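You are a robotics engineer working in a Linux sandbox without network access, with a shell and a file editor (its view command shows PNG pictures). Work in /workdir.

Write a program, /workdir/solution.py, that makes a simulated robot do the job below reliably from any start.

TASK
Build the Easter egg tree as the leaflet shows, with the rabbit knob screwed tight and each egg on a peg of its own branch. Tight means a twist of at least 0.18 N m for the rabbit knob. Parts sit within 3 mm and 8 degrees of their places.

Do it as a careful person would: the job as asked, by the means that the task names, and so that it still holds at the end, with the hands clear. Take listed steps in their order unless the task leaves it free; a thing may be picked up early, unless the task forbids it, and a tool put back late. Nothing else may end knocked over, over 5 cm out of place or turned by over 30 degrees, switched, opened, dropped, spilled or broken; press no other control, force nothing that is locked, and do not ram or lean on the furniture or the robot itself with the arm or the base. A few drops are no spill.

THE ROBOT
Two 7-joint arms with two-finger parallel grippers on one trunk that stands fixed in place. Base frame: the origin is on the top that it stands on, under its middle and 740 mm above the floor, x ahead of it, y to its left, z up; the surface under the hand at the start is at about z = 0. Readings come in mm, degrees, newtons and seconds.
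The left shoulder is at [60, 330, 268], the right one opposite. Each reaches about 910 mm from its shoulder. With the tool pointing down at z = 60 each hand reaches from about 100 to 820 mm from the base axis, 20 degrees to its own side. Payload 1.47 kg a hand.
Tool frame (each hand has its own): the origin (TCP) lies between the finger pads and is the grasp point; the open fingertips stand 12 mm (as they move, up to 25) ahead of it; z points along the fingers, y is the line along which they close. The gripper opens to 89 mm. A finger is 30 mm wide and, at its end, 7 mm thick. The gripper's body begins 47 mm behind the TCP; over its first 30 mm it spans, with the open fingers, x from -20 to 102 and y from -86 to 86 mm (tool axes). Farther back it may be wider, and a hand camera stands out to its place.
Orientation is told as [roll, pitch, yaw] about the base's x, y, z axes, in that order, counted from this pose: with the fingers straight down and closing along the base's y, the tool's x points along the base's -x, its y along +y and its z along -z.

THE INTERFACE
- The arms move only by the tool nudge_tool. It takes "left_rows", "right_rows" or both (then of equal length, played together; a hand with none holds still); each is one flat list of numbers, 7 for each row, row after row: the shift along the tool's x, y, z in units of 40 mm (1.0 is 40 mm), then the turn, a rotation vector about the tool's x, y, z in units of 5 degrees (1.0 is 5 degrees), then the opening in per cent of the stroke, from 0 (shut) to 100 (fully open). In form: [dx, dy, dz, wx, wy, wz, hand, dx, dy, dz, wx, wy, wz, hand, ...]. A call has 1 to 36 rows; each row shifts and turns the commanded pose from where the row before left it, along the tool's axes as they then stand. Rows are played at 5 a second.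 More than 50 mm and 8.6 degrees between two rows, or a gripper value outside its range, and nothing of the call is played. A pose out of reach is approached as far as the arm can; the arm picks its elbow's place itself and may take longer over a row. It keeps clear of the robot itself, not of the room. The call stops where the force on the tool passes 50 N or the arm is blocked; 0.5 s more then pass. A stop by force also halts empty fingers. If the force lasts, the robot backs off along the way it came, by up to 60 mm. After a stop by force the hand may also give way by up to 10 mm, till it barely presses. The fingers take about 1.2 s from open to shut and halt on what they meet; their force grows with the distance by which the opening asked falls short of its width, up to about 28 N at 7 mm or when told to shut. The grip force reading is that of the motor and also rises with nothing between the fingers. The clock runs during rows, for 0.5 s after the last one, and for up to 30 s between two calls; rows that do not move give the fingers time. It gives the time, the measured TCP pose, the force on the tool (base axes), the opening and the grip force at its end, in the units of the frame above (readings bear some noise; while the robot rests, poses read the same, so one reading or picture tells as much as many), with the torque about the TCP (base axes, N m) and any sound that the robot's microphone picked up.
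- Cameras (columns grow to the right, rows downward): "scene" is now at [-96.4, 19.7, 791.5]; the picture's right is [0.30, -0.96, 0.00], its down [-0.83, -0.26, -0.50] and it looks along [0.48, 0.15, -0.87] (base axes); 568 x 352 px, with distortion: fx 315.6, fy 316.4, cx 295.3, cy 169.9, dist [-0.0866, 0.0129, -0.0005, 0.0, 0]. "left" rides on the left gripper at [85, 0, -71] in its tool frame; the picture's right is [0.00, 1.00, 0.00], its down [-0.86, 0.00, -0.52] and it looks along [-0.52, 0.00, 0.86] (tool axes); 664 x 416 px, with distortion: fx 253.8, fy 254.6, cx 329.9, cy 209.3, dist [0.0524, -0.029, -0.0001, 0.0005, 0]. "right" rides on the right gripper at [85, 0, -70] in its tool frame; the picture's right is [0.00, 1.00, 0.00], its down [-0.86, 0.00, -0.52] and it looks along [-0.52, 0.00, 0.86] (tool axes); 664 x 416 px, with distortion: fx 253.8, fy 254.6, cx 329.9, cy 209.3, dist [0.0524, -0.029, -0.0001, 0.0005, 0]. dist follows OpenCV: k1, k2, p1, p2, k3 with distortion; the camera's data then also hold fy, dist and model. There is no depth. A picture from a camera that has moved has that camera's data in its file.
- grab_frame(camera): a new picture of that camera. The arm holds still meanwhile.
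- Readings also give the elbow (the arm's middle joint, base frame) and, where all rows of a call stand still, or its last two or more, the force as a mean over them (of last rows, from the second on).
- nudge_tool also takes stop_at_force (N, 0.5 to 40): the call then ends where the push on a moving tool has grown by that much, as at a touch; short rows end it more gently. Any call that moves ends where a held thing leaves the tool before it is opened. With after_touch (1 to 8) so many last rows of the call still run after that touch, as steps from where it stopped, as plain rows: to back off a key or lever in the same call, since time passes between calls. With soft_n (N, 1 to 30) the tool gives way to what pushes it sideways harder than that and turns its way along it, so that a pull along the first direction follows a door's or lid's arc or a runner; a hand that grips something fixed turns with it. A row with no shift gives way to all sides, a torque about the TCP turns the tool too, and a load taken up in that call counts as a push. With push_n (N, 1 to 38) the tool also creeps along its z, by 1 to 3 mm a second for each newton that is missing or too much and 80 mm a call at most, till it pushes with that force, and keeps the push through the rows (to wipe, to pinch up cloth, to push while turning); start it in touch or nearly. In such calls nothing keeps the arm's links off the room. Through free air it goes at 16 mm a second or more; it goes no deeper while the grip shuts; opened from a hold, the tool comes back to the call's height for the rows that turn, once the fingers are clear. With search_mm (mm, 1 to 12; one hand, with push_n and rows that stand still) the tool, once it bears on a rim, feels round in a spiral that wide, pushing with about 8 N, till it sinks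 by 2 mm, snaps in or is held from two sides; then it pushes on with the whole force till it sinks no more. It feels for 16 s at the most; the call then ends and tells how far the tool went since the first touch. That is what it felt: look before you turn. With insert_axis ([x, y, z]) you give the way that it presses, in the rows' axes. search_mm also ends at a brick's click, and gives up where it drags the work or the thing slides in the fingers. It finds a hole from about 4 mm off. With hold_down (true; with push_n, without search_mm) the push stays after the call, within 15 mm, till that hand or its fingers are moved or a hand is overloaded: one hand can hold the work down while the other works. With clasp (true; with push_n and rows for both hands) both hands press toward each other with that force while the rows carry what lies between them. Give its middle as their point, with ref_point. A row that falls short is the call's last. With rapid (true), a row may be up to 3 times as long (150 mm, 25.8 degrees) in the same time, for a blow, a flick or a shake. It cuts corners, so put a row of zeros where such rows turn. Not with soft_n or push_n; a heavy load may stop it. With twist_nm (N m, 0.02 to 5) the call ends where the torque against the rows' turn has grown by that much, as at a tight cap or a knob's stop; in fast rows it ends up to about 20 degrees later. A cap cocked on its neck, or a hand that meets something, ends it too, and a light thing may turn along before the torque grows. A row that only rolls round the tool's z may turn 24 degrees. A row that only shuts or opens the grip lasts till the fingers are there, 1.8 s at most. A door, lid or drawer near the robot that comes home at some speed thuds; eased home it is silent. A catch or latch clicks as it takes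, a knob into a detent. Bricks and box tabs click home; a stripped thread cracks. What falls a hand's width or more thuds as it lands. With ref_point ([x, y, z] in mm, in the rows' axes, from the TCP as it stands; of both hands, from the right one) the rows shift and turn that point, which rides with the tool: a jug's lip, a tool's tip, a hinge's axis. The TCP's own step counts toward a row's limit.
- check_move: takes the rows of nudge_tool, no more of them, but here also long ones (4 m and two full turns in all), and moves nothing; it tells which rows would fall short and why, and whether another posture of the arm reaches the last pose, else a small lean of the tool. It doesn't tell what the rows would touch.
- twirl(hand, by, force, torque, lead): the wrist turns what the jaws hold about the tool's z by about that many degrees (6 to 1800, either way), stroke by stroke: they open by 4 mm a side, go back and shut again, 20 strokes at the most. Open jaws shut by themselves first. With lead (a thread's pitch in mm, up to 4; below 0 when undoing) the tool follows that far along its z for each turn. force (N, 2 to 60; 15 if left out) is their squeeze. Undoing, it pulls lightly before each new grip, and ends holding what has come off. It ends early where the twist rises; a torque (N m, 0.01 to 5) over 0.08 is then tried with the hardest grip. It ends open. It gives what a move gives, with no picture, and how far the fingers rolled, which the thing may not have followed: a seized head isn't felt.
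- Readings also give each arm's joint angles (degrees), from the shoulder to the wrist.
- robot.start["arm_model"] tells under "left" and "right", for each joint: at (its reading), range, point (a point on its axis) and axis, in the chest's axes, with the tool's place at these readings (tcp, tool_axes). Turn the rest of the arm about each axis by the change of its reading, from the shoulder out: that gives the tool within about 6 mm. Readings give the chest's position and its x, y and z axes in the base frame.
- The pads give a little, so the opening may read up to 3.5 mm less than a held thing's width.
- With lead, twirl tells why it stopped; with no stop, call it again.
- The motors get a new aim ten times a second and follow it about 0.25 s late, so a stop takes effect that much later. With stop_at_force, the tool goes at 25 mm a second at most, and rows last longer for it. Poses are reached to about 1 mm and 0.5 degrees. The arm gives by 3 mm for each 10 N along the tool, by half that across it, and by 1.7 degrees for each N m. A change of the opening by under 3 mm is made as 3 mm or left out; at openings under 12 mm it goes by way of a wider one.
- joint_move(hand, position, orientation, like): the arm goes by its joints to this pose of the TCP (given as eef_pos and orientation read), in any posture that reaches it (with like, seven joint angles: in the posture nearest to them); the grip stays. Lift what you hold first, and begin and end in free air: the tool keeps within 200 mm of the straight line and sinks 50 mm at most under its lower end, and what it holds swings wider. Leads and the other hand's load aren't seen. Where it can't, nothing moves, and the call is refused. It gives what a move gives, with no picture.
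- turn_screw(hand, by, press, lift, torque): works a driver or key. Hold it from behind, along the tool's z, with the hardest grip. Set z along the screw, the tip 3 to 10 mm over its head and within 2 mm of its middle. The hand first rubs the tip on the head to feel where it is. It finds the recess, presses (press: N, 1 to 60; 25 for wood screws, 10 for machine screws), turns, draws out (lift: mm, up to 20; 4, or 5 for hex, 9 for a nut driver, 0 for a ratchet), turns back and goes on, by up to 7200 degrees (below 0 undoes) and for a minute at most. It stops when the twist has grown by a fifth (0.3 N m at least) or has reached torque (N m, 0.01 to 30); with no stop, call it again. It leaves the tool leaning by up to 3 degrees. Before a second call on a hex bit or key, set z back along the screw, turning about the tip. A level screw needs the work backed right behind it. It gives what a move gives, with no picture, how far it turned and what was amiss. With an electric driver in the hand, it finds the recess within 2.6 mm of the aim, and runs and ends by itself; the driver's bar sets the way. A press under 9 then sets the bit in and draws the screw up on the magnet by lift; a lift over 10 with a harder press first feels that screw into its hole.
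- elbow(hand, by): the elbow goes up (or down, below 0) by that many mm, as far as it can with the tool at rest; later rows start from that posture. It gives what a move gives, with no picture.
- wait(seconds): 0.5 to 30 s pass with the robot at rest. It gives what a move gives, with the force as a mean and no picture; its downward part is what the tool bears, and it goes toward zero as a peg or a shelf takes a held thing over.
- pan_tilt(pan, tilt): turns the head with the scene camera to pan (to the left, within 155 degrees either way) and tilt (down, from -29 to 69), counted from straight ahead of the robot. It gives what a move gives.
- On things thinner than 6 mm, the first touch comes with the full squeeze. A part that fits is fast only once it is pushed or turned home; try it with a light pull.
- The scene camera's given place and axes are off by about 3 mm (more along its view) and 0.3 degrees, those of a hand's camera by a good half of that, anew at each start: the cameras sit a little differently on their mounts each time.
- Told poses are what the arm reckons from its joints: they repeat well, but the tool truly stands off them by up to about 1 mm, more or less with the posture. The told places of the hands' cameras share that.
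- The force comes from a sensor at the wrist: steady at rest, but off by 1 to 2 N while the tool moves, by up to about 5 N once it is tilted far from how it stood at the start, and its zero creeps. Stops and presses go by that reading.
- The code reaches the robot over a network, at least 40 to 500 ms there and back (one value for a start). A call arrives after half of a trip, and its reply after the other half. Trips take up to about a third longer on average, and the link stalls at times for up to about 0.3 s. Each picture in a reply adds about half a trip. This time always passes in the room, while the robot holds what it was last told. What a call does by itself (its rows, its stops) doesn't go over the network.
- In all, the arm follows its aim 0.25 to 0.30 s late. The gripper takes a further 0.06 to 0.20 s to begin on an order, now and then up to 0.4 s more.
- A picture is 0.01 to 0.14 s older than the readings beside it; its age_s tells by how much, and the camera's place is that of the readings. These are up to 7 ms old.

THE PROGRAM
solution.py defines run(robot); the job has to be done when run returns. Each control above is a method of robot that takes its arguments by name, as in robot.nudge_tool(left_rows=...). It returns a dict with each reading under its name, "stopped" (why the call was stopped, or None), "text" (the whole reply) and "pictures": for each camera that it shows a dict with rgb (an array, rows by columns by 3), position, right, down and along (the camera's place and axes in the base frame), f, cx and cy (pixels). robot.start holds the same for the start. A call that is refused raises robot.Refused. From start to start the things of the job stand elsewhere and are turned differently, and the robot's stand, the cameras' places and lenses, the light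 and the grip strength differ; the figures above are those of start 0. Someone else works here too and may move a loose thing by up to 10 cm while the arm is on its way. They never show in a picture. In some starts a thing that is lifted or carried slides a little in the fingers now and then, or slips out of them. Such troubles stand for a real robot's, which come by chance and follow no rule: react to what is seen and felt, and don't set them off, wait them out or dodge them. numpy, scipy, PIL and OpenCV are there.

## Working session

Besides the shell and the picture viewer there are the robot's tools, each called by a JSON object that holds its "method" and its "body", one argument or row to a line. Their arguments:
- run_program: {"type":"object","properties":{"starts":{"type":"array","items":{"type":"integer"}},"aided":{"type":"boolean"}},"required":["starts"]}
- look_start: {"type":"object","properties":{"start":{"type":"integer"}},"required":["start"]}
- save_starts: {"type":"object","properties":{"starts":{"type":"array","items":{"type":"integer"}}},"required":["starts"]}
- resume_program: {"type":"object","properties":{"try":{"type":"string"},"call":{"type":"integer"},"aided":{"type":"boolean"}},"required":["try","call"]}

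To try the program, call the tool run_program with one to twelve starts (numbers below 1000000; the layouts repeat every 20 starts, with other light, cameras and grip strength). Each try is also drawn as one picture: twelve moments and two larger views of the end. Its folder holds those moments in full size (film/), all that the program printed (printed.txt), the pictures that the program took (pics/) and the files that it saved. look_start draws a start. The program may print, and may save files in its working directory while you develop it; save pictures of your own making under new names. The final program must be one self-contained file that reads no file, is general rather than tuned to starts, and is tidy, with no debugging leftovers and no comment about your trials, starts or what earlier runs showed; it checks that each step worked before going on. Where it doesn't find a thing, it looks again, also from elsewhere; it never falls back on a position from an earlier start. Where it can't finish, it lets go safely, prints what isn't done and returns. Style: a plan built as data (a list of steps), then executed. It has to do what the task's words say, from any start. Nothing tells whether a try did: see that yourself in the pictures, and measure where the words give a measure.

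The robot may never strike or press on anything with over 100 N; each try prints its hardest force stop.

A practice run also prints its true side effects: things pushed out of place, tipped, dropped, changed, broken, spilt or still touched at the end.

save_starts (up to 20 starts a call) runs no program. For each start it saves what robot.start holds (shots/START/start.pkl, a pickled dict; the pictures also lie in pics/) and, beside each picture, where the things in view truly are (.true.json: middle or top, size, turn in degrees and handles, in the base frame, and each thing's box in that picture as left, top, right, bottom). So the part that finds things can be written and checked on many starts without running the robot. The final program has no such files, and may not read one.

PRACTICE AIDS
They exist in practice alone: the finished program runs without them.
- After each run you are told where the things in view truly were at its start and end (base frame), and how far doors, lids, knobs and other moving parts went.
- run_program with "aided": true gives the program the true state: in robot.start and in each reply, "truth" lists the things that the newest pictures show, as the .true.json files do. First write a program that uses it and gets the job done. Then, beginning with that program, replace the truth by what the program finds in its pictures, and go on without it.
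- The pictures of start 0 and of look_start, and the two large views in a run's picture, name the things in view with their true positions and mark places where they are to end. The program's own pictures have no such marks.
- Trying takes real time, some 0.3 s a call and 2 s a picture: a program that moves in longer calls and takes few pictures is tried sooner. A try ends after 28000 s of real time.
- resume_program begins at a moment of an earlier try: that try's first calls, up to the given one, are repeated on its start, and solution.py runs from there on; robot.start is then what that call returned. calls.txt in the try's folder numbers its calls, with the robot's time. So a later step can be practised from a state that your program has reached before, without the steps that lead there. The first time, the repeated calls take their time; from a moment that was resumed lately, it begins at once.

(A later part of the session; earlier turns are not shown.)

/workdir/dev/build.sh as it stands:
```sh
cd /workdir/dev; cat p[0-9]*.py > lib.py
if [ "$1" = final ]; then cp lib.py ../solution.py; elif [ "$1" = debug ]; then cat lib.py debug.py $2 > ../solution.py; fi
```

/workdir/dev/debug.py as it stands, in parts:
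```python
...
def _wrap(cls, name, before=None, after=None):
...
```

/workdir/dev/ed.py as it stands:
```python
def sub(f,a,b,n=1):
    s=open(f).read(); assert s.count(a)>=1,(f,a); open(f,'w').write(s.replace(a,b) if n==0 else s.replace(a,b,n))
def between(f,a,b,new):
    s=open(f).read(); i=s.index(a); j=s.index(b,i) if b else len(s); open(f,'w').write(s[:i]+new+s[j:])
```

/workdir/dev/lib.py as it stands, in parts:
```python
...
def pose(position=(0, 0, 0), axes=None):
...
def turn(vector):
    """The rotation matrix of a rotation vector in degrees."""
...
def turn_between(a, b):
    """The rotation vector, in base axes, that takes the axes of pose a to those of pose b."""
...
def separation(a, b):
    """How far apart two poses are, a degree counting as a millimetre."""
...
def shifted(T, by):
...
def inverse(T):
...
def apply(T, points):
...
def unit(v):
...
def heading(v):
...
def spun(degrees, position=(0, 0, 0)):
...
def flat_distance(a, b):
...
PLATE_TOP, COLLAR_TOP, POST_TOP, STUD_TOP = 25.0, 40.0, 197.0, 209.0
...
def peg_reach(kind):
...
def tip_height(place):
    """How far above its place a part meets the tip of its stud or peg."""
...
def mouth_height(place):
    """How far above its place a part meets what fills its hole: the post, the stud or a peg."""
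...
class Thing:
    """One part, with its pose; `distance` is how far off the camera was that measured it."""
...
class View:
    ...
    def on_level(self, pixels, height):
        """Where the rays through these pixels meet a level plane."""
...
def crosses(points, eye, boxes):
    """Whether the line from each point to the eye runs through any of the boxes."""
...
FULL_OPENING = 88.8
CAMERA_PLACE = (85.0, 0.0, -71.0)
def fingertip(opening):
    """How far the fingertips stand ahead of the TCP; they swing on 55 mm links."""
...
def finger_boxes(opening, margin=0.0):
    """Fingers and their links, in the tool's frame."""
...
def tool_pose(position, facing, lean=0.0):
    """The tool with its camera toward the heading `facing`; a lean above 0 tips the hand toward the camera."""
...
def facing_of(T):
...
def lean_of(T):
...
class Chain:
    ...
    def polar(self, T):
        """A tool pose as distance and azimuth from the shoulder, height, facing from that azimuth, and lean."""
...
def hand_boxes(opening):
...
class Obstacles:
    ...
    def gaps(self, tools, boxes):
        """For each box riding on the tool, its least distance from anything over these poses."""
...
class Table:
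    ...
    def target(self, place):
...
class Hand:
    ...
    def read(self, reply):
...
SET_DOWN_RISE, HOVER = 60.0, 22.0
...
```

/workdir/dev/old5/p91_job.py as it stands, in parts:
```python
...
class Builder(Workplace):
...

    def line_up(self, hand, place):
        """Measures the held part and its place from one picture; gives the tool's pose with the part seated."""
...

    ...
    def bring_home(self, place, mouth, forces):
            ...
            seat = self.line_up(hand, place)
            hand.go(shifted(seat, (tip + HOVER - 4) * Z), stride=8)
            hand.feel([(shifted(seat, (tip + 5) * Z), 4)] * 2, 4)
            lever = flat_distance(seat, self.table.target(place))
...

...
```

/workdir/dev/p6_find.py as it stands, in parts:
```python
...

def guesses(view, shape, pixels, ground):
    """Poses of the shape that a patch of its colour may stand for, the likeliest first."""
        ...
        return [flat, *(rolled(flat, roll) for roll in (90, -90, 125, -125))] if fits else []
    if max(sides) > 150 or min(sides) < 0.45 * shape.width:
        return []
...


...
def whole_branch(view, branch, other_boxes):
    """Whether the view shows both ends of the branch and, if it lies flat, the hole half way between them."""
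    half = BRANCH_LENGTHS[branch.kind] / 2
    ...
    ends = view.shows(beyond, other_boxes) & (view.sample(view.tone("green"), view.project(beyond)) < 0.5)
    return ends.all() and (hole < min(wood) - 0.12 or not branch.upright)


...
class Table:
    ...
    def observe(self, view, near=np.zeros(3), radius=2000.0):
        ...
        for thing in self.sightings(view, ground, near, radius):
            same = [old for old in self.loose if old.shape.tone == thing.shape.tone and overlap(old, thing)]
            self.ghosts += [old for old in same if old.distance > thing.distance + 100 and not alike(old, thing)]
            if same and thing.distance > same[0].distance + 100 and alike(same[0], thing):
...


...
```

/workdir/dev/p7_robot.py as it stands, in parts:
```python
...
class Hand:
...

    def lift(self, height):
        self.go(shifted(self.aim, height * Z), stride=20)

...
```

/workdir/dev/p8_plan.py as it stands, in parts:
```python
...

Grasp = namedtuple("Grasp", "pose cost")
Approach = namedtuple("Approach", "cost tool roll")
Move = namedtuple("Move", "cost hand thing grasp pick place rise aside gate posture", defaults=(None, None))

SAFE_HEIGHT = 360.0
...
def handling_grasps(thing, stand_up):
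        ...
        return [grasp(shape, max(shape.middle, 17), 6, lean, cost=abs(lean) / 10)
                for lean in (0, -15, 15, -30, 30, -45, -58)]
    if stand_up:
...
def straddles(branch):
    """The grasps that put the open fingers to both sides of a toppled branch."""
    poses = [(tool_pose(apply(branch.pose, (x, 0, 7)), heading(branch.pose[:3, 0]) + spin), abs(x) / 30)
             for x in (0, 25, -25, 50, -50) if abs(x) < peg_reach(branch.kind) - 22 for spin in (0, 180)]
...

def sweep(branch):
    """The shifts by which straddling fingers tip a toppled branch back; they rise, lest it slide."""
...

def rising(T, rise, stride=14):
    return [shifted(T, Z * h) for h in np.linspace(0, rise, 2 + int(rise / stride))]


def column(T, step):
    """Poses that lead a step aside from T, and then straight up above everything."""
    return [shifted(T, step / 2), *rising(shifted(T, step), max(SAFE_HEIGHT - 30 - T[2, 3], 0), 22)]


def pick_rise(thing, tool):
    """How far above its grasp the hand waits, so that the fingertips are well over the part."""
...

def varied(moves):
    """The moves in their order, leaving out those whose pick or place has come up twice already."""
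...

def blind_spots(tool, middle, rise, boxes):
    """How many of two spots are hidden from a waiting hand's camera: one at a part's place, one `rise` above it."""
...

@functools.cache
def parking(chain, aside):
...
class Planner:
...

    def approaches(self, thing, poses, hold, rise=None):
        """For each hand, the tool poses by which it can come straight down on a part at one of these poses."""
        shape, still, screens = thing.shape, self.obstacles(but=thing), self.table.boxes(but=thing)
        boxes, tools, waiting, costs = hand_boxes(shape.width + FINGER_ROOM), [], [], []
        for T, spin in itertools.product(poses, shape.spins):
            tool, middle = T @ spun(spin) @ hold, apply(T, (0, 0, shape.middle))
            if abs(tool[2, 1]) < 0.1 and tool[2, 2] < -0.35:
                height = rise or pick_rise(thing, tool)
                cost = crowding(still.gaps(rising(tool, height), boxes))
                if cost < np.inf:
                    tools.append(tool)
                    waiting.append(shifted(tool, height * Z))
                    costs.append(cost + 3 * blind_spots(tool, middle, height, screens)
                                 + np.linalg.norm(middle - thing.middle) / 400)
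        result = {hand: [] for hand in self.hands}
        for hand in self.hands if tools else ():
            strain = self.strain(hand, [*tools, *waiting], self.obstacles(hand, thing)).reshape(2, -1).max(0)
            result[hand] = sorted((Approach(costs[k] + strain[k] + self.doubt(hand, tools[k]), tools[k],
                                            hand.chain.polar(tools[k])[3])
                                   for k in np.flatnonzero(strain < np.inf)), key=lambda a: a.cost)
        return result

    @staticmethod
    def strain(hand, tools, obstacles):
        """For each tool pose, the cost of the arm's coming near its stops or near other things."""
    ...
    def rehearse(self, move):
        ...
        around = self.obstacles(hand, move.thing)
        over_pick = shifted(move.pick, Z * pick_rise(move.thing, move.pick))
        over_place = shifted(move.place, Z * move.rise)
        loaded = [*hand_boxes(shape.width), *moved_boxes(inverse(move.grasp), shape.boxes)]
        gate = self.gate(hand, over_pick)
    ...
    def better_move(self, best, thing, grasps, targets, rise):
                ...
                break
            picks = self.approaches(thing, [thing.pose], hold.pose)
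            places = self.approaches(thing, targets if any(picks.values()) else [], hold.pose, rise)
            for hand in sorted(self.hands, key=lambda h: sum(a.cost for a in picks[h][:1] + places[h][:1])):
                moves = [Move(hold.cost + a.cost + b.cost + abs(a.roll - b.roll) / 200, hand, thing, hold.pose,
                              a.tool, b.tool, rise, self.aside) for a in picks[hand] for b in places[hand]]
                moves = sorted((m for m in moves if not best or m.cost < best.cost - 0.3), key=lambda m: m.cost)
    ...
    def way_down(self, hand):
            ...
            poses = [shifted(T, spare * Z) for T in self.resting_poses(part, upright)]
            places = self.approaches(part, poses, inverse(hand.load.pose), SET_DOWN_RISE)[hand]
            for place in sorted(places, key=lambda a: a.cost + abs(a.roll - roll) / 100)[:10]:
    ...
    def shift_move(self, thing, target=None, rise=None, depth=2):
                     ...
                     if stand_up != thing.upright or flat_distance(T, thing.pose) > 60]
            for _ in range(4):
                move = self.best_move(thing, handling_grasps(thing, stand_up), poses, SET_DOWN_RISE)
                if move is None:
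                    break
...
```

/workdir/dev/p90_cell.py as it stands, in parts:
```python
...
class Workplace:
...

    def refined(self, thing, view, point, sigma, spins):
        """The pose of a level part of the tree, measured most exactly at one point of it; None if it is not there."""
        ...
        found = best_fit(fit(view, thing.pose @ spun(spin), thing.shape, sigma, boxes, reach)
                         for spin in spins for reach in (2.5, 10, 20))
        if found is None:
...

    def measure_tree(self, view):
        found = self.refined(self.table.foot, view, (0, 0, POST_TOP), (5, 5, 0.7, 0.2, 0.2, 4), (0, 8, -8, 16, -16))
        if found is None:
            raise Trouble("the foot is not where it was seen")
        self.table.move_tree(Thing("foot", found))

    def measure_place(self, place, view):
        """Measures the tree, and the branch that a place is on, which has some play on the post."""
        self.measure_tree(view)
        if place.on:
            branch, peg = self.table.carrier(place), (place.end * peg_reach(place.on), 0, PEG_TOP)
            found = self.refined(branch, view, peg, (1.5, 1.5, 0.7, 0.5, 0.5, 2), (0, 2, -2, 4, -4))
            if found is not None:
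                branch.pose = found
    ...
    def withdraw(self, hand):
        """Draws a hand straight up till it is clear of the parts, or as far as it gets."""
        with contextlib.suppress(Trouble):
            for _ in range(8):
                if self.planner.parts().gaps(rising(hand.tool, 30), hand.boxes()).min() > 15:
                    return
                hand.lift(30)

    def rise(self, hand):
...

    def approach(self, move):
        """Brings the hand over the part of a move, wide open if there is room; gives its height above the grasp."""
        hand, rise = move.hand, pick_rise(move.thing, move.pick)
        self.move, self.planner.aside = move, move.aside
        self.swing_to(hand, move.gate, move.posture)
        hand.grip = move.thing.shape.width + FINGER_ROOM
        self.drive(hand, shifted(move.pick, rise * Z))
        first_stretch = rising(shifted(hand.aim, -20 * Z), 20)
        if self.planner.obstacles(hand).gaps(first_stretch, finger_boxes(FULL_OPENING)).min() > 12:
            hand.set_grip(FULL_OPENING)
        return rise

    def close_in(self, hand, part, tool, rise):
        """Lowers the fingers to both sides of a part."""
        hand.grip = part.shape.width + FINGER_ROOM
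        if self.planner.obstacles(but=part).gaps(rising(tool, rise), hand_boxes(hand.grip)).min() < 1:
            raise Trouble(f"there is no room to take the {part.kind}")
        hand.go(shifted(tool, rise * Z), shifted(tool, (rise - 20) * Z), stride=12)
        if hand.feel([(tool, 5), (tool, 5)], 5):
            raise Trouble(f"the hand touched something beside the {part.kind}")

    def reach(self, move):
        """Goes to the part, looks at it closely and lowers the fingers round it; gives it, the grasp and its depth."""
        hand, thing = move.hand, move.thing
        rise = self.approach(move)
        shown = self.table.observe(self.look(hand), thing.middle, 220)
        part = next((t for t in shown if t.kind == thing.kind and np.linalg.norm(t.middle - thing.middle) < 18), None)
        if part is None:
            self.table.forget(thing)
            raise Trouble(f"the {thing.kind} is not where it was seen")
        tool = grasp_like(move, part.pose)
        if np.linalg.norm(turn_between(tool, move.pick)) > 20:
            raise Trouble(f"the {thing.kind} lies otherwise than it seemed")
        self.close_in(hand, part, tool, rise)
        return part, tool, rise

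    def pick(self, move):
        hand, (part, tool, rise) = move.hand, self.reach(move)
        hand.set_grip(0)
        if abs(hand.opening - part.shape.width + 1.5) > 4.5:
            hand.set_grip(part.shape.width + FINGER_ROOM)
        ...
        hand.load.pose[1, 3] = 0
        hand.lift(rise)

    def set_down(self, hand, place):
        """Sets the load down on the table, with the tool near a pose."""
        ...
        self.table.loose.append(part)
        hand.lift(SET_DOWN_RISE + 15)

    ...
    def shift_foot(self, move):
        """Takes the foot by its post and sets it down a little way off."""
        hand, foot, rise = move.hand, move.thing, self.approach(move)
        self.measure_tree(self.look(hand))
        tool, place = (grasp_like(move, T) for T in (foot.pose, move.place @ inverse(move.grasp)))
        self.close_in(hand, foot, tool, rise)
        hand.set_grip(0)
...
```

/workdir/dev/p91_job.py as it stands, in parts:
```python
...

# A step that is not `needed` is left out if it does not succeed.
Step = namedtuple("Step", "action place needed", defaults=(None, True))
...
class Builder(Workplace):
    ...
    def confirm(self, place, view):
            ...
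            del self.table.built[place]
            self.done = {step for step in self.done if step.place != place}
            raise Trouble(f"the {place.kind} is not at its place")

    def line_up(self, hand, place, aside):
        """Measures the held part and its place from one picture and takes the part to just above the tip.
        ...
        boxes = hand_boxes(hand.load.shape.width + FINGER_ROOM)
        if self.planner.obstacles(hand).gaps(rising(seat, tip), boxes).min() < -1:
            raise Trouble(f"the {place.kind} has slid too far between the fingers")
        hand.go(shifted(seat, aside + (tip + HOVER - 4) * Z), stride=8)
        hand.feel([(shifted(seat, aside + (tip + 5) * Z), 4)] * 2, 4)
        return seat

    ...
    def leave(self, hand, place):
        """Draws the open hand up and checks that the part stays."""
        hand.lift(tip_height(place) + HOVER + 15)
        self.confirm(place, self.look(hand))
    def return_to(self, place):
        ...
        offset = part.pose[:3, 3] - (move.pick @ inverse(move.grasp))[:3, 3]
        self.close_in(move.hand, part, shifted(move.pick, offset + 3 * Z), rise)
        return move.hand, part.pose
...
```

```bash
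cd /workdir/dev; cat > /tmp/t.py <<'EOF'
from t_st import *
b=state('031_start62',473);tb=b.table;P=b.planner
for t in tb.loose: print(t.kind,t.middle,t.upright)
place=b.open_places()[0];T=tb.target(place);rise=tip_height(place)+HOVER
egg=next(t for t in tb.loose if t.kind=='yellow egg')
def d(m): return m and f"{m.hand.side} c={m.cost:.1f} lean={lean_of(m.grasp):.0f} facing {facing_of(m.pick):.0f}"
for loose in (tb.loose,[egg]):
    tb.loose=loose;t=time.time()
    print(d(P.best_move(egg,fitting_grasps(egg.kind),[T],rise)),d(P.shift_move(egg)),time.time()-t)
    for lean in (0,-15,15,-30,30,38,45,-45,-58,-70):
        g=grasp(egg.shape,22,6,lean);still=P.obstacles(but=egg);r=[]
        for s in range(0,360,15):
            tool=egg.pose@spun(s)@g.pose
            r.append(still.gaps(rising(tool,pick_rise(egg,tool)),hand_boxes(53)).min())
        r0=[still.gaps(rising(egg.pose@spun(s)@g.pose,10),hand_boxes(53)).min() for s in range(0,360,15)]
        print(lean,np.max(r).round(1),'at pose only',np.max(r0).round(1),{h.side:len(a) for h,a in P.approaches(egg,[egg.pose],g.pose).items()})
EOF
PYTHONPATH=.:$PYTHONPATH python3 /tmp/t.py
```

```text
yellow egg [219.8 -38.5  22. ] True
purple egg [128.2 -92.5  22. ] True
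purple egg [ 605.7 -315.5   22. ] True
None None 1.6196873188018799
0 -21.6 at pose only -21.6 {'left': 0, 'right': 0}
-15 -5.7 at pose only -2.1 {'left': 0, 'right': 0}
15 -9.8 at pose only -7.3 {'left': 0, 'right': 0}
-30 -9.7 at pose only 3.9 {'left': 0, 'right': 0}
30 -3.2 at pose only 2.1 {'left': 0, 'right': 0}
38 -3.5 at pose only 8.9 {'left': 0, 'right': 0}
45 -3.7 at pose only 9.5 {'left': 0, 'right': 0}
-45 -3.7 at pose only 4.8 {'left': 0, 'right': 0}
-58 -4.1 at pose only -3.8 {'left': 0, 'right': 0}
-70 -10.9 at pose only 1.8 {'left': 0, 'right': 0}
None None 1.5439176559448242
0 -21.6 at pose only -21.6 {'left': 0, 'right': 0}
-15 -5.7 at pose only -2.1 {'left': 0, 'right': 0}
15 -9.8 at pose only -7.3 {'left': 0, 'right': 0}
-30 -9.7 at pose only 3.9 {'left': 0, 'right': 0}
30 -3.2 at pose only 2.1 {'left': 0, 'right': 0}
38 -3.5 at pose only 8.9 {'left': 0, 'right': 0}
45 -3.7 at pose only 9.5 {'left': 0, 'right': 0}
-45 -3.7 at pose only 4.8 {'left': 0, 'right': 0}
-58 -4.1 at pose only 6.0 {'left': 0, 'right': 0}
-70 -2.4 at pose only 2.6 {'left': 0, 'right': 0}
```

```bash
cd /workdir/dev; cat > /tmp/e.py <<'EOF'
from ed import *
# ---- touching branches
between('p6_find.py','def guesses(view','    if max(sides) > 150','''def main_strip(spots, width):
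    """The spots within the straight strip of that width which holds the most of them."""
    across = (spots @ np.array([turn((0, 0, degrees))[:2, 0] for degrees in range(0, 180, 3)]).T).T
    strips = (np.abs(across[:, ::10, None] - across[:, None]) < width / 2).reshape(-1, len(spots))
    return spots[strips[strips.sum(1).argmax()]]


def branch_guesses(shape, spots, ground):
    """Poses of a branch that may cover these spots, by itself or together with another one that it touches."""
    length, width = 2 * shape.boxes[0][1][:2]
    tangled = min(cv2.minAreaRect(spots)[1]) > 2 * width
    centre, sides, direction = cv2.minAreaRect(main_strip(spots, 1.5 * width) if tangled else spots)
    excess, middle = max(sides) - length, spun(direction + 90 * (sides[1] > sides[0]), (*centre, ground))
    if not -25 < excess < (50 if tangled else 30) or min(sides) < 0.4 * width:
        return []
    flat = [middle @ pose((share * excess, 0, 0)) for share in ((0, 0.5, -0.5) if tangled else (0,))]
    return [*flat, *(rolled(T, roll) for T in flat for roll in (90, -90, 125, -125))]


def guesses(view, shape, pixels, ground):
    """Poses of the shape that a patch of its colour may stand for, the likeliest first."""
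    spots = view.on_level(pixels, ground + shape.middle)[:, :2].astype(np.float32)
    if shape.family == "branch":
        return branch_guesses(shape, spots, ground)
    sides = cv2.minAreaRect(spots)[1]
''')
sub('p6_find.py','''    """Whether the view shows both ends of the branch and, if it lies flat, the hole half way between them."""''',
 '''    """Whether the view shows how long a branch is: by its hole and one end if it lies flat, else by both ends."""''')
sub('p6_find.py','''    return ends.all() and (hole < min(wood) - 0.12 or not branch.upright)''','''    return ends.any() and hole < min(wood) - 0.12 if branch.upright else ends.all()''')
sub('p6_find.py','''            same = [old for old in self.loose if old.shape.tone == thing.shape.tone and overlap(old, thing)]''',
'''            same = [old for old in self.loose if old.shape.tone == thing.shape.tone and overlap(old, thing)
                    and (old.kind == thing.kind or old not in shown)]''')
# ---- the foot
sub('p90_cell.py','def refined(self, thing, view, point, sigma, spins):','def refined(self, thing, view, point, sigma, spins, reaches):')
sub('p90_cell.py','for spin in spins for reach in (2.5, 10, 20))','for spin in spins for reach in reaches)')
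between('p90_cell.py','    def measure_tree(','    def measure_place','''    def measure_tree(self, view):
        """Measures the foot, by its colour first, since the plate's upper and lower edge look alike."""
        for _ in range(3):
            found = self.refined(self.table.foot, view, (0, 0, POST_TOP), (5, 5, 0.7, 0.2, 0.2, 4),
                                 (0, 8, -8, 16, -16), (20, 2.5))
            if found is None:
                raise Trouble("the foot is not where it was seen")
            settled = flat_distance(found, self.table.foot.pose) < 3
            self.table.move_tree(Thing("foot", found))
            if settled:
                return

''')
sub('p90_cell.py','(1.5, 1.5, 0.7, 0.5, 0.5, 2), (0, 2, -2, 4, -4))','(1.5, 1.5, 0.7, 0.5, 0.5, 2), (0, 2, -2, 4, -4), (2.5, 10, 20))')
# ---- slanting lift
sub('p8_plan.py','''Grasp = namedtuple("Grasp", "pose cost")
Approach = namedtuple("Approach", "cost tool roll")
Move = namedtuple("Move", "cost hand thing grasp pick place rise aside gate posture", defaults=(None, None))
''','''# A hand comes straight down to a grasp, or `slanting` along its fingers. It waits at the shift `lift` from its pick,
# and at the height `rise` above its place.
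Grasp = namedtuple("Grasp", "pose cost slanting", defaults=(False,))
Approach = namedtuple("Approach", "cost tool roll lift")
Move = namedtuple("Move", "cost hand thing grasp pick lift place rise aside gate posture", defaults=(None, None))
''')
sub('p8_plan.py','''def rising(T, rise, stride=14):
    return [shifted(T, Z * h) for h in np.linspace(0, rise, 2 + int(rise / stride))]
''','''def straight(T, shift, stride=14):
    return [shifted(T, share * shift) for share in np.linspace(0, 1, 2 + int(np.linalg.norm(shift) / stride))]
''')
sub('p8_plan.py','*rising(shifted(T, step), max(SAFE_HEIGHT - 30 - T[2, 3], 0), 22)]','*straight(shifted(T, step), max(SAFE_HEIGHT - 30 - T[2, 3], 0) * Z, 22)]')
between('p8_plan.py','def pick_rise(','def varied','''def lift_off(thing, tool, slanting):
    """The shift from a grasp to where the hand waits, with the fingertips well over the part."""
    top = (thing.balls[:, 2] + thing.balls[:, 3]).max()
    height = max(top, 36) + 36 - apply(tool, (0, 0, fingertip(thing.shape.width)))[2]
    return height * (tool[:3, 2] / tool[2, 2] if slanting else Z)


''')
between('p8_plan.py','def blind_spots(','@functools','''def blind_spots(tool, middle, lift, boxes):
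    """How many of two spots are hidden from a waiting hand's camera: one at a part's place, one between the fingers."""
    eye = apply(tool, CAMERA_PLACE) + lift
    toward = unit((eye - middle) * (1, 1, 0))
    return crosses(middle - 6 * Z + np.array([12 * toward, 20 * toward + lift]), eye, boxes).sum()


''')
between('p8_plan.py','    def approaches(','    @staticmethod\n    def strain','''    def approaches(self, thing, poses, hold, rise=None):
        """For each hand, the ways in which it can come down to a grasp of a part at one of these poses."""
        shape, still, screens = thing.shape, self.obstacles(but=thing), self.table.boxes(but=thing)
        boxes, clear = hand_boxes(shape.width + FINGER_ROOM), []
        for T, spin in itertools.product(poses, shape.spins):
            tool, middle = T @ spun(spin) @ hold.pose, apply(T, (0, 0, shape.middle))
            if abs(tool[2, 1]) < 0.1 and tool[2, 2] < -0.35 and (tool[2, 2] > -0.93 or not hold.slanting):
                lift = rise * Z if rise else lift_off(thing, tool, hold.slanting)
                cost = crowding(still.gaps(straight(tool, lift), boxes))
                if cost < np.inf:
                    cost += 3 * blind_spots(tool, middle, lift, screens) + np.linalg.norm(middle - thing.middle) / 400
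                    clear.append((cost, tool, lift))
        result = {hand: [] for hand in self.hands}
        for hand in self.hands if clear else ():
            ends = [end for _, tool, lift in clear for end in (tool, shifted(tool, lift))]
            strains = self.strain(hand, ends, self.obstacles(hand, thing)).reshape(-1, 2).max(1)
            result[hand] = sorted((Approach(cost + strain + self.doubt(hand, tool), tool, hand.chain.polar(tool)[3], lift)
                                   for (cost, tool, lift), strain in zip(clear, strains) if strain < np.inf),
                                  key=lambda a: a.cost)
        return result

''')
sub('p8_plan.py','''        over_pick = shifted(move.pick, Z * pick_rise(move.thing, move.pick))
        over_place = shifted(move.place, Z * move.rise)
''','''        over_pick, over_place = shifted(move.pick, move.lift), shifted(move.place, move.rise * Z)
''')
sub('p8_plan.py','picks = self.approaches(thing, [thing.pose], hold.pose)','picks = self.approaches(thing, [thing.pose], hold)')
sub('p8_plan.py','targets if any(picks.values()) else [], hold.pose, rise)','targets if any(picks.values()) else [], hold, rise)')
sub('p8_plan.py','a.tool, b.tool, rise, self.aside)','a.tool, a.lift, b.tool, rise, self.aside)')
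sub('p8_plan.py','self.approaches(part, poses, inverse(hand.load.pose), SET_DOWN_RISE)','self.approaches(part, poses, Grasp(inverse(hand.load.pose), 0), SET_DOWN_RISE)')
sub('p8_plan.py','''            for _ in range(4):
                move = self.best_move(thing, handling_grasps(thing, stand_up), poses, SET_DOWN_RISE)
''','''            grasps = [g._replace(cost=g.cost + 4 * slanting, slanting=slanting)
                      for g in handling_grasps(thing, stand_up) for slanting in (False, True)]
            for _ in range(4):
                move = self.best_move(thing, grasps, poses, SET_DOWN_RISE)
''')
sub('p8_plan.py','for lean in (0, -15, 15, -30, 30, -45, -58)]','for lean in (0, -15, 15, -30, 30, 42, -45, -58)]')
between('p8_plan.py','    poses = [(tool_pose(apply(branch.pose','def sweep','''    direction, tips = heading(branch.pose[:3, 0]), pose((0, 0, 1 - fingertip(branch.shape.width + FINGER_ROOM)))
    return [Grasp(inverse(branch.pose) @ tool_pose(apply(branch.pose, (x, 0, 7)), direction + spin, lean) @ tips,
                  abs(x) / 30 + abs(lean) / 8)
            for x in (0, 25, -25, 50, -50, 70, -70) if abs(x) < peg_reach(branch.kind) - 22
            for spin in (0, 180) for lean in (0, 30, -30)]


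''')
sub('p90_cell.py','''        """Draws a hand straight up till it is clear of the parts, or as far as it gets."""
        with contextlib.suppress(Trouble):
            for _ in range(8):
                if self.planner.parts().gaps(rising(hand.tool, 30), hand.boxes()).min() > 15:
                    return
                hand.lift(30)
''','''        """Draws a hand back from a pick, or straight up, till it is clear of the parts or as far as it gets."""
        with contextlib.suppress(Trouble):
            for _ in range(8):
                if self.planner.parts().gaps(straight(hand.tool, 30 * Z), hand.boxes()).min() > 15:
                    return
                at_pick = self.move and separation(hand.tool, self.move.pick) < np.linalg.norm(self.move.lift)
                hand.shift(30 * (unit(self.move.lift) if at_pick else Z))
''')
between('p90_cell.py','    def approach(self','    def set_down','''    def approach(self, move):
        """Brings the hand over the part of a move, wide open if there is room."""
        hand, self.move, self.planner.aside = move.hand, move, move.aside
        self.swing_to(hand, move.gate, move.posture)
        hand.grip = move.thing.shape.width + FINGER_ROOM
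        self.drive(hand, shifted(move.pick, move.lift))
        first_stretch = straight(hand.aim, -20 * unit(move.lift))
        if self.planner.obstacles(hand).gaps(first_stretch, finger_boxes(FULL_OPENING)).min() > 12:
            hand.set_grip(FULL_OPENING)

    def close_in(self, move, part, tool):
        """Lowers the fingers to both sides of a part."""
        hand, waiting = move.hand, shifted(tool, move.lift)
        hand.grip = part.shape.width + FINGER_ROOM
        if self.planner.obstacles(but=part).gaps(straight(tool, move.lift), hand_boxes(hand.grip)).min() < 1:
            raise Trouble(f"there is no room to take the {part.kind}")
        hand.go(waiting, shifted(waiting, -20 * unit(move.lift)), stride=12)
        if hand.feel([(tool, 5), (tool, 5)], 5):
            raise Trouble(f"the hand touched something beside the {part.kind}")

    def reach(self, move):
        """Goes to the part, looks at it closely and lowers the fingers round it; gives it and the tool's pose."""
        thing = move.thing
        self.approach(move)
        shown = self.table.observe(self.look(move.hand), thing.middle, 220)
        part = next((t for t in shown if t.kind == thing.kind and np.linalg.norm(t.middle - thing.middle) < 18), None)
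        if part is None:
            self.table.forget(thing)
            raise Trouble(f"the {thing.kind} is not where it was seen")
        tool = grasp_like(move, part.pose)
        if np.linalg.norm(turn_between(tool, move.pick)) > 20:
            raise Trouble(f"the {thing.kind} lies otherwise than it seemed")
        self.close_in(move, part, tool)
        return part, tool

    def pick(self, move):
        hand, (part, tool) = move.hand, self.reach(move)
        hand.set_grip(0)
        if abs(hand.opening - part.shape.width + 1.5) > 4.5:
            hand.set_grip(part.shape.width + FINGER_ROOM)
            raise Trouble(f"the fingers did not close on the {part.kind}")
        self.table.loose.remove(part)
        hand.load = Thing(part.kind, inverse(hand.tool) @ tool @ inverse(move.grasp))
        hand.load.pose[1, 3] = 0
        hand.shift(move.lift)

''')
sub('p90_cell.py','hand.lift(SET_DOWN_RISE + 15)','hand.shift((SET_DOWN_RISE + 15) * Z)')
sub('p90_cell.py','hand, (part, tool, rise) = move.hand, self.reach(move)','hand, (part, tool) = move.hand, self.reach(move)')
sub('p90_cell.py','''        hand, foot, rise = move.hand, move.thing, self.approach(move)
''','''        hand, foot = move.hand, move.thing
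        self.approach(move)
''')
sub('p90_cell.py','self.close_in(hand, foot, tool, rise)','self.close_in(move, foot, tool)')
sub('p90_cell.py','hand.lift(rise)','hand.shift(move.lift)',0)
sub('p7_robot.py','''    def lift(self, height):
        self.go(shifted(self.aim, height * Z), stride=20)''','''    def shift(self, by):
        self.go(shifted(self.aim, by), stride=20)''')
sub('p91_job.py','gaps(rising(seat, tip), boxes)','gaps(straight(seat, tip * Z), boxes)')
sub('p91_job.py','hand.lift(tip_height(place) + HOVER + 15)','hand.shift((tip_height(place) + HOVER + 15) * Z)')
sub('p91_job.py','        rise = self.approach(move)\n','        self.approach(move)\n')
sub('p91_job.py','self.close_in(move.hand, part, shifted(move.pick, offset + 3 * Z), rise)','self.close_in(move, part, shifted(move.pick, offset + 3 * Z))')
# ---- catches, moved foot, making room anew
sub('p91_job.py','''    def line_up(self, hand, place, aside):''','''    def line_up(self, hand, place):''')
sub('p91_job.py','''        hand.go(shifted(seat, aside + (tip + HOVER - 4) * Z), stride=8)
        hand.feel([(shifted(seat, aside + (tip + 5) * Z), 4)] * 2, 4)
''','''        hand.go(shifted(seat, (tip + HOVER - 4) * Z), stride=8)
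''')
EOF
grep -n "line_up\|rising\|pick_rise\|\.lift(" p[0-9]*.py debug.py drop.py | cut -c1-150
```

```text
p8_plan.py:75:def rising(T, rise, stride=14):
p8_plan.py:81:    return [shifted(T, step / 2), *rising(shifted(T, step), max(SAFE_HEIGHT - 30 - T[2, 3], 0), 22)]
p8_plan.py:84:def pick_rise(thing, tool):
p8_plan.py:148:                height = rise or pick_rise(thing, tool)
p8_plan.py:149:                cost = crowding(still.gaps(rising(tool, height), boxes))
p8_plan.py:244:        over_pick = shifted(move.pick, Z * pick_rise(move.thing, move.pick))
p90_cell.py:124:                if self.planner.parts().gaps(rising(hand.tool, 30), hand.boxes()).min() > 15:
p90_cell.py:126:                hand.lift(30)
p90_cell.py:153:        hand, rise = move.hand, pick_rise(move.thing, move.pick)
p90_cell.py:158:        first_stretch = rising(shifted(hand.aim, -20 * Z), 20)
p90_cell.py:166:        if self.planner.obstacles(but=part).gaps(rising(tool, rise), hand_boxes(hand.grip)).min() < 1:
p90_cell.py:196:        hand.lift(rise)
p90_cell.py:209:        hand.lift(SET_DOWN_RISE + 15)
p90_cell.py:216:        hand.lift(rise)
p90_cell.py:239:        hand.lift(rise)
p91_job.py:88:    def line_up(self, hand, place, aside):
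p91_job.py:101:        if self.planner.obstacles(hand).gaps(rising(seat, tip), boxes).min() < -1:
p91_job.py:126:            seat = self.line_up(hand, place, aside)
p91_job.py:144:        hand.lift(tip_height(place) + HOVER + 15)
debug.py:79:def _after_line_up(r, *a): DBG["seat"] = r
debug.py:88:_wrap(Builder, "line_up", None, _after_line_up)
```

```bash
cd /workdir/dev; python3 - <<'EOF'
s=open('/tmp/e.py').read()
s=s[:s.index('# ---- catches, moved foot')]
s+='''# ---- catches, moved foot, making room anew
between('p91_job.py','    def line_up(','        view, tip = ',\'\'\'    def find_seat(self, hand, place):
        """Measures the held part and its place from one picture; gives the tool's pose with the part seated."""
\'\'\')
sub('p91_job.py','        view, tip = self.look(hand), tip_height(place)\\n','        view = self.look(hand)\\n')
sub('p91_job.py','straight(seat, tip * Z)','straight(seat, tip_height(place) * Z)')
sub('p91_job.py',\'\'\'        hand.go(shifted(seat, aside + (tip + HOVER - 4) * Z), stride=8)
        hand.feel([(shifted(seat, aside + (tip + 5) * Z), 4)] * 2, 4)
\'\'\','')
sub('p91_job.py',\'\'\'        hover, mouth = tip_height(place) + HOVER, mouth_height(place)
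        hand = self.fetch(place.kind, self.table.target(place), hover)
\'\'\',\'\'\'        tip, mouth = tip_height(place), mouth_height(place)
        hand, seat = self.fetch(place.kind, self.table.target(place), tip + HOVER), None
\'\'\')
sub('p91_job.py',\'\'\'        aside, catches = np.zeros(3), []
        for _ in range(MOST_CATCHES // patience):
            seat = self.line_up(hand, place, aside)
\'\'\',\'\'\'        for _ in range(MOST_CATCHES // patience):
            before, seat = seat, self.find_seat(hand, place)
            if before is None or flat_distance(before, seat) > 3:
                aside, catches = np.zeros(3), []
            hand.go(shifted(seat, aside + (tip + HOVER - 4) * Z), stride=8)
            hand.feel([(shifted(seat, aside + (tip + 5) * Z), 4)] * 2, 4)
\'\'\')
sub('p91_job.py','hand.go(shifted(seat, hover * Z), stride=15)','hand.go(shifted(seat, (tip + HOVER) * Z), stride=15)')
sub('p91_job.py',\'\'\'            hand, _ = self.bring_home(place)
            self.leave(hand, place)
\'\'\',\'\'\'            site = self.table.foot.pose
            hand, _ = self.bring_home(place)
            self.leave(hand, place)
            if flat_distance(site, self.table.foot.pose) > 15:
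                raise Trouble("the foot has been moved")
\'\'\')
sub('p91_job.py',\'\'\'        """Gets the hand free and empty after a setback, and looks at everything anew."""\'\'\',
 \'\'\'        """Gets the hand free and empty after a setback, looks at everything anew and has the way cleared again."""\'\'\')
sub('p91_job.py',\'\'\'            self.move = None
        self.survey()
\'\'\',\'\'\'            self.move = None
        self.survey()
        self.done = {step for step in self.done if step.needed}
\'\'\')
sub('p91_job.py',\'\'\'        move = self.planner.foot_move()
        if move:\'\'\',\'\'\'        move = None if self.table.built else self.planner.foot_move()
        if move:\'\'\')
sub('debug.py','_wrap(Builder, "line_up", None','_wrap(Builder, "find_seat", None')
'''
open('/tmp/e.py','w').write(s)
EOF
PYTHONPATH=.:$PYTHONPATH python3 /tmp/e.py; sh build.sh; awk 'length>120 {print FILENAME": "FNR": "length}' p[0-9]*.py; python3 t_unused.py; grep -n "line_up\|rising\|pick_rise\|\.lift(" p[0-9]*.py debug.py drop.py; sed -n '/def carry_out/,/return to_do/p' p91_job.py; cat drop.py
```

```text
p8_plan.py: 161: 122
long identify 28
long bring_home 29
undefined top kind
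undefined top colour
unknown attrs set()
debug.py:79:def _after_line_up(r, *a): DBG["seat"] = r
debug.py:88:_wrap(Builder, "find_seat", None, _after_line_up)
    def carry_out(self):
        """Takes the steps in their order, each again after a setback; gives those that are not done."""
        setbacks, upset = Counter(), False
        while (to_do := [step for step in self.plan if step not in self.done]) and setbacks[to_do[0]] <= MOST_SETBACKS:
            step = to_do[0]
            try:
                if upset:
                    self.recover(step)
                else:
                    if step.needed or setbacks[step] < MOST_SETBACKS / 2:
                        getattr(self, step.action)(step.place)
                        print("Done:", describe(step))
                    self.done.add(step)
                    self.move = None
                upset = False
            except Trouble as trouble:
                print(f"Setback in step '{describe(step)}': {trouble}")
                setbacks[step] += 1
                upset = True
        return to_do

# ================= drop tests (development only)
_rng = np.random.default_rng(5)
DROPS = {"longest branch": 60, "long branch": -75, "short branch": 75, "shortest branch": -60, "bead": 50, "pink egg": 0, "yellow egg": 40}
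WRONG = {"long branch", "short branch"}
def _after_pick(r, b, move):
    h = move.hand; kind = h.load.kind
    if kind not in DROPS or move.place[2, 3] < 45: return
    tilt = DROPS.pop(kind); top = shifted(h.aim, (max(h.aim[2, 3], 140 if abs(tilt) > 45 else 120) - h.aim[2, 3]) * Z); h.go(top)
    for sign in (1, -1):
        path = [top @ pose(axes=turn((sign * a, 0, 0))) for a in np.linspace(0, tilt, 14)]
        q = h.chain.follow(h.joints, path)
        if q is not None and b.planner.obstacles(h).gaps(path, h.boxes()).min() > 8 and b.planner.obstacles(h).arm_gap(h.chain, q).min() > 0: break
    else: path = [top]
    h.play(path + [path[-1]]); h.set_grip(70); h.play(path[::-1] + [top]); h.set_grip(0)
    print("DROPPED", kind, len(path) > 1 and tilt)
    h.check_load()
_wrap(Workplace, "pick", None, _after_pick)
_roll = Workplace.roll_back
def _roll_back(b, move):
    global sweep
    right = sweep
    if move.thing.kind in WRONG and abs(move.thing.pose[2, 2]) < 0.3:
        WRONG.remove(move.thing.kind); sweep = lambda t: [v * (-1, -1, 1) for v in right(t)[:2]]; print("WRONG WAY", move.thing.kind)
    try: _roll(b, move)
    finally: sweep = right
    t = _near(move.thing.kind, move.thing.middle)
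    print("ROLLED", move.thing.kind, round(angle(move.thing.pose[:3, 2], Z)), "->", t and t["tilt"], [round(angle(x.pose[:3, 2], Z)) for x in b.table.loose if x.kind == move.thing.kind])
Workplace.roll_back = _roll_back
```

```bash
cd /workdir/dev; cat > /tmp/e.py <<'EOF'
from ed import *
sub('p8_plan.py','''            result[hand] = sorted((Approach(cost + strain + self.doubt(hand, tool), tool, hand.chain.polar(tool)[3], lift)
                                   for (cost, tool, lift), strain in zip(clear, strains) if strain < np.inf),
                                  key=lambda a: a.cost)
''','''            ways = (Approach(cost + strain + self.doubt(hand, tool), tool, hand.chain.polar(tool)[3], lift)
                    for (cost, tool, lift), strain in zip(clear, strains) if strain < np.inf)
            result[hand] = sorted(ways, key=lambda a: a.cost)
''')
sub('p91_job.py','# A step that is not `needed` is left out if it does not succeed.','# A step that is not `needed` only prepares: it is left out if it does not succeed, and repeated after a setback.')
sub('p91_job.py','self.done = {step for step in self.done if step.needed}','self.done = {done for done in self.done if done.needed}')
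sub('p91_job.py','''"""Gets the hand free and empty after a setback, looks at everything anew and has the way cleared again."""''','''"""Gets the hand free and empty after a setback, and looks at everything anew."""''')
sub('p91_job.py','self.done = {step for step in self.done if step.place != place}','self.done = {done for done in self.done if done.place != place}')
EOF
PYTHONPATH=.:$PYTHONPATH python3 /tmp/e.py; sh build.sh; cat > /tmp/t.py <<'EOF'
from pv import *
b=state('031_start62',473);tb=b.table;P=b.planner;P.failed=[]
place=b.open_places()[0];T=tb.target(place);rise=tip_height(place)+HOVER
egg=next(t for t in tb.loose if t.kind=='yellow egg')
def d(m): return m and f"{m.hand.side} c={m.cost:.1f} lean={lean_of(m.grasp):.0f} facing {facing_of(m.pick):.0f} lift {m.lift} to {m.place[:3,3]}"
t=time.time();print(d(P.shift_move(egg,T,rise)),time.time()-t)
for n in (70,74,76,82,88):
  for known in (1,0):
    v,tb,s=view('031_start70',n)
    if not known: tb.loose=[]
    t=time.time();r=tb.observe(v)
    print(n,known,[(x.kind,x.middle[:2].round().tolist(),round(heading(x.pose[:3,0])),x.upright) for x in r if 'branch' in x.kind],round(time.time()-t,1))
EOF
PYTHONPATH=.:$PYTHONPATH python3 /tmp/t.py
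```

```text
right c=16.7 lean=30 facing 195 lift [-38.6 -10.3  69.2] to [247.2 210.5  37.6] 6.8920392990112305
70 1 [('long branch', [352.0, 441.0], 97, np.True_), ('short branch', [354.0, 179.0], 0, np.True_), ('shortest branch', [384.0, 312.0], -180, np.True_)] 1.6
70 0 [('long branch', [352.0, 441.0], 97, np.True_)] 1.5
74 1 [('shortest branch', [384.0, 312.0], -180, np.True_), ('short branch', [354.0, 179.0], 0, np.True_)] 1.7
74 0 [('short branch', [346.0, 182.0], 180, np.True_)] 2.0
76 1 [('long branch', [351.0, 441.0], 97, np.True_), ('short branch', [354.0, 179.0], 0, np.True_), ('shortest branch', [384.0, 312.0], -180, np.True_)] 1.7
76 0 [('long branch', [351.0, 441.0], 97, np.True_), ('short branch', [352.0, 179.0], 180, np.True_), ('shortest branch', [383.0, 312.0], 0, np.True_)] 1.7
82 1 [('shortest branch', [384.0, 312.0], -180, np.True_), ('short branch', [354.0, 179.0], 0, np.True_), ('long branch', [351.0, 442.0], 97, np.True_)] 1.6
82 0 [('long branch', [351.0, 442.0], 97, np.True_), ('short branch', [352.0, 180.0], 180, np.True_), ('shortest branch', [383.0, 313.0], 0, np.True_)] 1.5
88 1 [('long branch', [351.0, 440.0], 97, np.True_), ('short branch', [354.0, 179.0], 0, np.True_), ('shortest branch', [384.0, 312.0], -180, np.True_)] 2.4
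88 0 [('long branch', [351.0, 440.0], 97, np.True_), ('short branch', [353.0, 177.0], 180, np.True_), ('shortest branch', [384.0, 310.0], 0, np.True_)] 2.0
```

```bash
cd /workdir/dev; for p in "67:there is no room" "69:did not arrive" "71:did not arrive"; do s=${p%%:*}; echo "== $s"; grep -v -E "^   seen" /workdir/runs/031_start$s/log.txt | grep -B11 -A8 "${p#*:}" | cut -c1-210 | head -24; done
```

```text
== 67
  #17 t=46 nudge r n=5  p=[179.7, 165.3, 109.5] o=[-0.1, 0.1, -105.2] F=[0.2, 0.1, 0.3] M=[-0.01, 0.03, 0.0] w=48.1 q=[61, 16, 16, 118, -6, 47, 6] 
      lag [-1.35 -0.06  0.06] [-0.01  0.11 -0.2 ]
 PICK #17 t=46 rabbit knob [449. -53.  16.] right c=7.2 off=-18 lean=-55 roll=-83>75 J3=-0 aside=60 to [ 460. -102.   30.]
  #18 t=50 nudge r n=12  p=[244.4, 144.5, 360.3] o=[-0.2, -0.1, -112.7] F=[0.4, 0.0, 0.2] M=[0.0, 0.06, -0.01] w=48.1 q=[55, 7, 15, 87, -2, 86, 3] 
      lag [-0.14 -0.49  0.3 ] [-0.01  0.22  0.14]
  #19 t=52 joint r n=0  p=[460.1, -65.4, 360.0] o=[0.0, -0.3, 130.5] F=[0.4, 0.1, 0.3] M=[-0.02, 0.05, -0.01] w=48.1 q=[36, 1, -3, 95, 0, 85, 83] 
  #20 t=55 nudge r n=13  p=[460.3, -65.6, 92.0] o=[-0.3, -34.6, 131.3] F=[0.5, 1.0, 1.2] M=[-0.2, -0.02, 0.08] w=48.1 q=[24, 22, -4, 114, 38, 64, 45] 
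      lag [ 0.43 -0.61 -0.09] [-0.14 -0.45  0.33]
  #21 t=57 nudge r n=2  p=[460.3, -65.6, 92.0] o=[-0.3, -34.6, 131.3] F=[0.6, 1.2, 1.2] M=[-0.23, 0.0, 0.1] w=88.7 q=[24, 22, -4, 114, 38, 64, 45] 
      lag [ 0.43 -0.61 -0.09] [-0.14 -0.45  0.33]
  #22 picture right
Setback in step 'make room': there is no room to take the rabbit knob
 STATE 22 recover
  #23 picture right
  #24 t=63 nudge r n=13  p=[460.5, -65.3, 360.5] o=[0.0, 0.2, 131.3] F=[0.1, 0.1, 0.1] M=[-0.02, 0.01, 0.0] w=47.1 q=[34, 1, -1, 94, 0, 85, 82] 
      lag [0.2 0.3 0.5] [-0.15 -0.13  0.17]
  #25 t=66 joint r n=0  p=[276.0, -702.5, 390.0] o=[-0.1, -0.2, 120.0] F=[0.2, -0.1, 0.2] M=[0.01, 0.03, 0.0] w=47.1 q=[-59, -8, -1, 99, 0, 89, 0] 
  #26 t=68 pan_t r n=0 {'pan': 0, 'tilt': 62} p=[276.0, -702.5, 390.1] o=[-0.1, -0.2, 120.0] F=[0.3, 0.0, 0.2] M=[0.0, 0.03, 0.0] w=47.1 q=[-59, -8, -1, 99, 0, 89, 0] 
  #27 picture scene
 STATE 27 make_room
== 69
      lag [0.5  0.27 0.07] [-0.08  0.29 -0.1 ]
  #364 picture left
  #365 t=960 nudge l n=4  p=[168.4, -331.0, 87.3] o=[0.0, -30.3, -165.1] F=[0.6, 0.7, -0.1] M=[-0.13, 0.1, 0.05] w=52.8 q=[64, 51, 12, 70, 24, 64, 75] 
      lag [ 0.4  -0.19  0.47] [-0.08  0.29 -0.1 ]
  #366 t=963 nudge l n=12 {'stop_at_force': 5} p=[167.4, -331.1, 34.1] o=[0.1, -29.8, -165.2] F=[0.7, 0.7, -0.2] M=[-0.13, 0.11, 0.03] w=52.8 q=[65, 56, 12, 70, 24, 59, 73] 
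      lag [-0.2  -0.48  0.2 ] [-0.11  0.07 -0.25]
  #367 t=965 nudge l n=2  p=[167.5, -331.0, 34.2] o=[0.1, -29.8, -165.2] F=[0.6, 0.8, 0.2] M=[-0.09, 0.11, 0.02] w=37.2 q=[65, 56, 12, 70, 24, 59, 73] 
      lag [-0.1  -0.38  0.3 ] [-0.11  0.07 -0.25]
  #368 t=966 nudge l n=5  p=[167.7, -331.2, 37.0] o=[0.1, -29.8, -165.2] F=[0.7, 0.6, -0.5] M=[-0.12, 0.13, 0.02] w=37.2 q=[65, 55, 12, 70, 24, 59, 73] left hand out of reach, approached as far as the arm can: 
* #368 left hand out of reach, approached as far as the arm can: row 1 (row 1: the arm would meet the robot's body; short by 15.0 mm and 0.0 degrees)
      lag [  0.1   -0.58 -69.83] [-0.11  0.07 -0.25]
Setback in step 'put on purple egg': the left hand did not arrive: out of reach
 STATE 368 recover
  #369 t=967 nudge l n=3  p=[167.8, -331.3, 37.3] o=[0.1, -29.8, -165.2] F=[0.7, 0.5, -0.4] M=[-0.1, 0.12, 0.02] w=37.2 q=[65, 55, 12, 70, 24, 59, 73] left hand out of reach, approached as far as the arm can: r
* #369 left hand out of reach, approached as far as the arm can: row 1 (row 1: the arm would meet the robot's body; short by 15.0 mm and 0.0 degrees)
      lag [  0.1  -0.1 -29.7] [0. 0. 0.]
  #370 picture left
  #371 t=971 nudge l n=12  p=[211.8, -209.4, 94.6] o=[-0.3, -29.9, -179.8] F=[0.5, 0.5, -0.4] M=[-0.1, 0.1, 0.03] w=37.2 q=[56, 36, 11, 91, 22, 68, 54] 
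      lag [-0.69  0.57  0.4 ] [0.35 0.1  0.2 ]
  #372 picture left
== 71
  #7 t=18 joint l n=0  p=[274.7, 702.7, 390.3] o=[0.2, -0.1, -119.9] F=[0.0, -0.2, -0.1] M=[0.04, 0.01, 0.01] w=88.7 q=[-59, -8, -1, 99, 0, 89, 0] 
  #8 t=22 joint r n=0  p=[230.2, 156.5, 360.4] o=[-0.1, -0.1, -46.7] F=[0.1, -0.1, 0.1] M=[0.0, 0.03, 0.0] w=88.7 q=[66, 8, 5, 85, -1, 87, -62] 
  #9 t=26 nudge r n=9  p=[228.7, 157.0, 269.8] o=[0.0, 0.1, -46.7] F=[0.1, -0.1, -0.3] M=[0.02, 0.03, -0.01] w=28.9 q=[65, 8, 6, 101, -1, 71, -62] 
      lag [-0.83  0.24 -0.15] [0.07 0.07 0.04]
  #10 t=28 nudge r n=2  p=[228.7, 157.0, 269.8] o=[0.0, 0.1, -46.7] F=[0.1, -0.2, -0.3] M=[0.03, 0.03, -0.01] w=88.3 q=[65, 7, 6, 101, -1, 71, -62] 
      lag [-0.83  0.24 -0.15] [0.07 0.07 0.04]
  #11 picture right
 R #11 foot s=0.92 n=225 k=1 moved [-1.4  0.8] -0.1
  #12 t=30 nudge r n=4  p=[227.4, 157.8, 261.9] o=[-0.1, 0.1, -46.7] F=[0.4, 0.0, 0.2] M=[0.0, 0.06, 0.0] w=28.9 q=[65, 8, 6, 102, -1, 70, -62] right hand out of reach, approached as far as the arm can: row 3 (
* #12 right hand out of reach, approached as far as the arm can: row 3 (row 3: the arm would meet the other arm; short by 10.0 mm and 0.0 degrees)
      lag [-0.77  0.23 11.95] [0.   0.14 0.13]
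Setback in step 'site foot': the right hand did not arrive: out of reach
 STATE 12 recover
  #13 picture right
  #14 t=32 nudge r n=10  p=[227.5, 158.6, 273.4] o=[0.2, 0.2, -46.7] F=[0.0, 0.1, -0.2] M=[-0.01, 0.02, -0.02] w=28.9 q=[65, 8, 6, 100, -1, 72, -62] right hand out of reach, approached as far as the arm can: ro
* #14 right hand out of reach, approached as far as the arm can: row 3 (row 3: the arm would meet the other arm; short by 9.0 mm and 0.0 degrees)
      lag [  0.1   0.8 -86.6] [ 0.28 -0.01 -0.  ]
  #15 t=34 nudge r n=6  p=[248.8, 136.7, 339.7] o=[0.1, 0.2, -46.7] F=[0.0, -0.1, -0.2] M=[0.02, 0.01, 0.0] w=28.9 q=[63, 5, 6, 93, 0, 82, -65] 
      lag [ 0.09 -0.69 -0.3 ] [-0.07  0.07  0.  ]
  #16 t=37 joint r n=0  p=[274.2, -702.8, 390.1] o=[0.0, -0.1, 120.0] F=[0.1, 0.2, -0.1] M=[-0.03, 0.02, 0.0] w=28.9 q=[-57, -8, -3, 99, 0, 89, 0] 
```

```bash
cd /workdir/dev; cat > drop2.py <<'EOF'

# ================= drop tests (development only)
DROPS = {"long branch": "across", "short branch": "tree", "bead": "tree", "blue egg": "tree", "purple egg": "tree", "longest branch": "foot"}
_fetch = Workplace.fetch
def _fetch2(b, kind, target, rise):
    h = _fetch(b, kind, target, rise); how = DROPS.pop(kind, None)
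    rng = np.random.default_rng(int(abs(b.table.leaflet[1])) + len(DROPS))
    if how == "foot":
        by = apply(spun(rng.uniform(0, 360)), (rng.uniform(20, 45), 0, 0)); b.table.foot.pose = shifted(b.table.foot.pose, by); print("FOOT BELIEF", by.round())
        try: b.drive(h, shifted(h.aim, by))
        except Trouble: pass
    if how in (None, "foot"): return h
    goals = []
    if how == "across":
        for o in b.table.loose:
            if o.shape.family == "branch":
                goals += [shifted(o.pose @ spun(s + rng.uniform(-25, 25)) @ pose((rng.uniform(-70, 70), 0, 0)), 80 * Z) @ inverse(h.load.pose) for s in (90, -90, 50, -50, 130, -130)]
    else:
        goals = [shifted(h.aim, apply(spun(a), (rng.uniform(35, 70), 0, 0))) for a in rng.uniform(0, 360, 10)]
    for g in goals:
        if b.planner.obstacles(h).gaps([g], h.boxes()).min() > 10 and b.planner.way(h, g):
            b.drive(h, g); h.set_grip(70); h.set_grip(0); print("DROPPED", kind, how, (h.tool @ h.load.pose)[:3, 3].round()); h.check_load()
    return h
Workplace.fetch = _fetch2
EOF
sh build.sh debug drop2.py; python3 -c "import ast;ast.parse(open('../solution.py').read())"
```

```text
(no output)
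```

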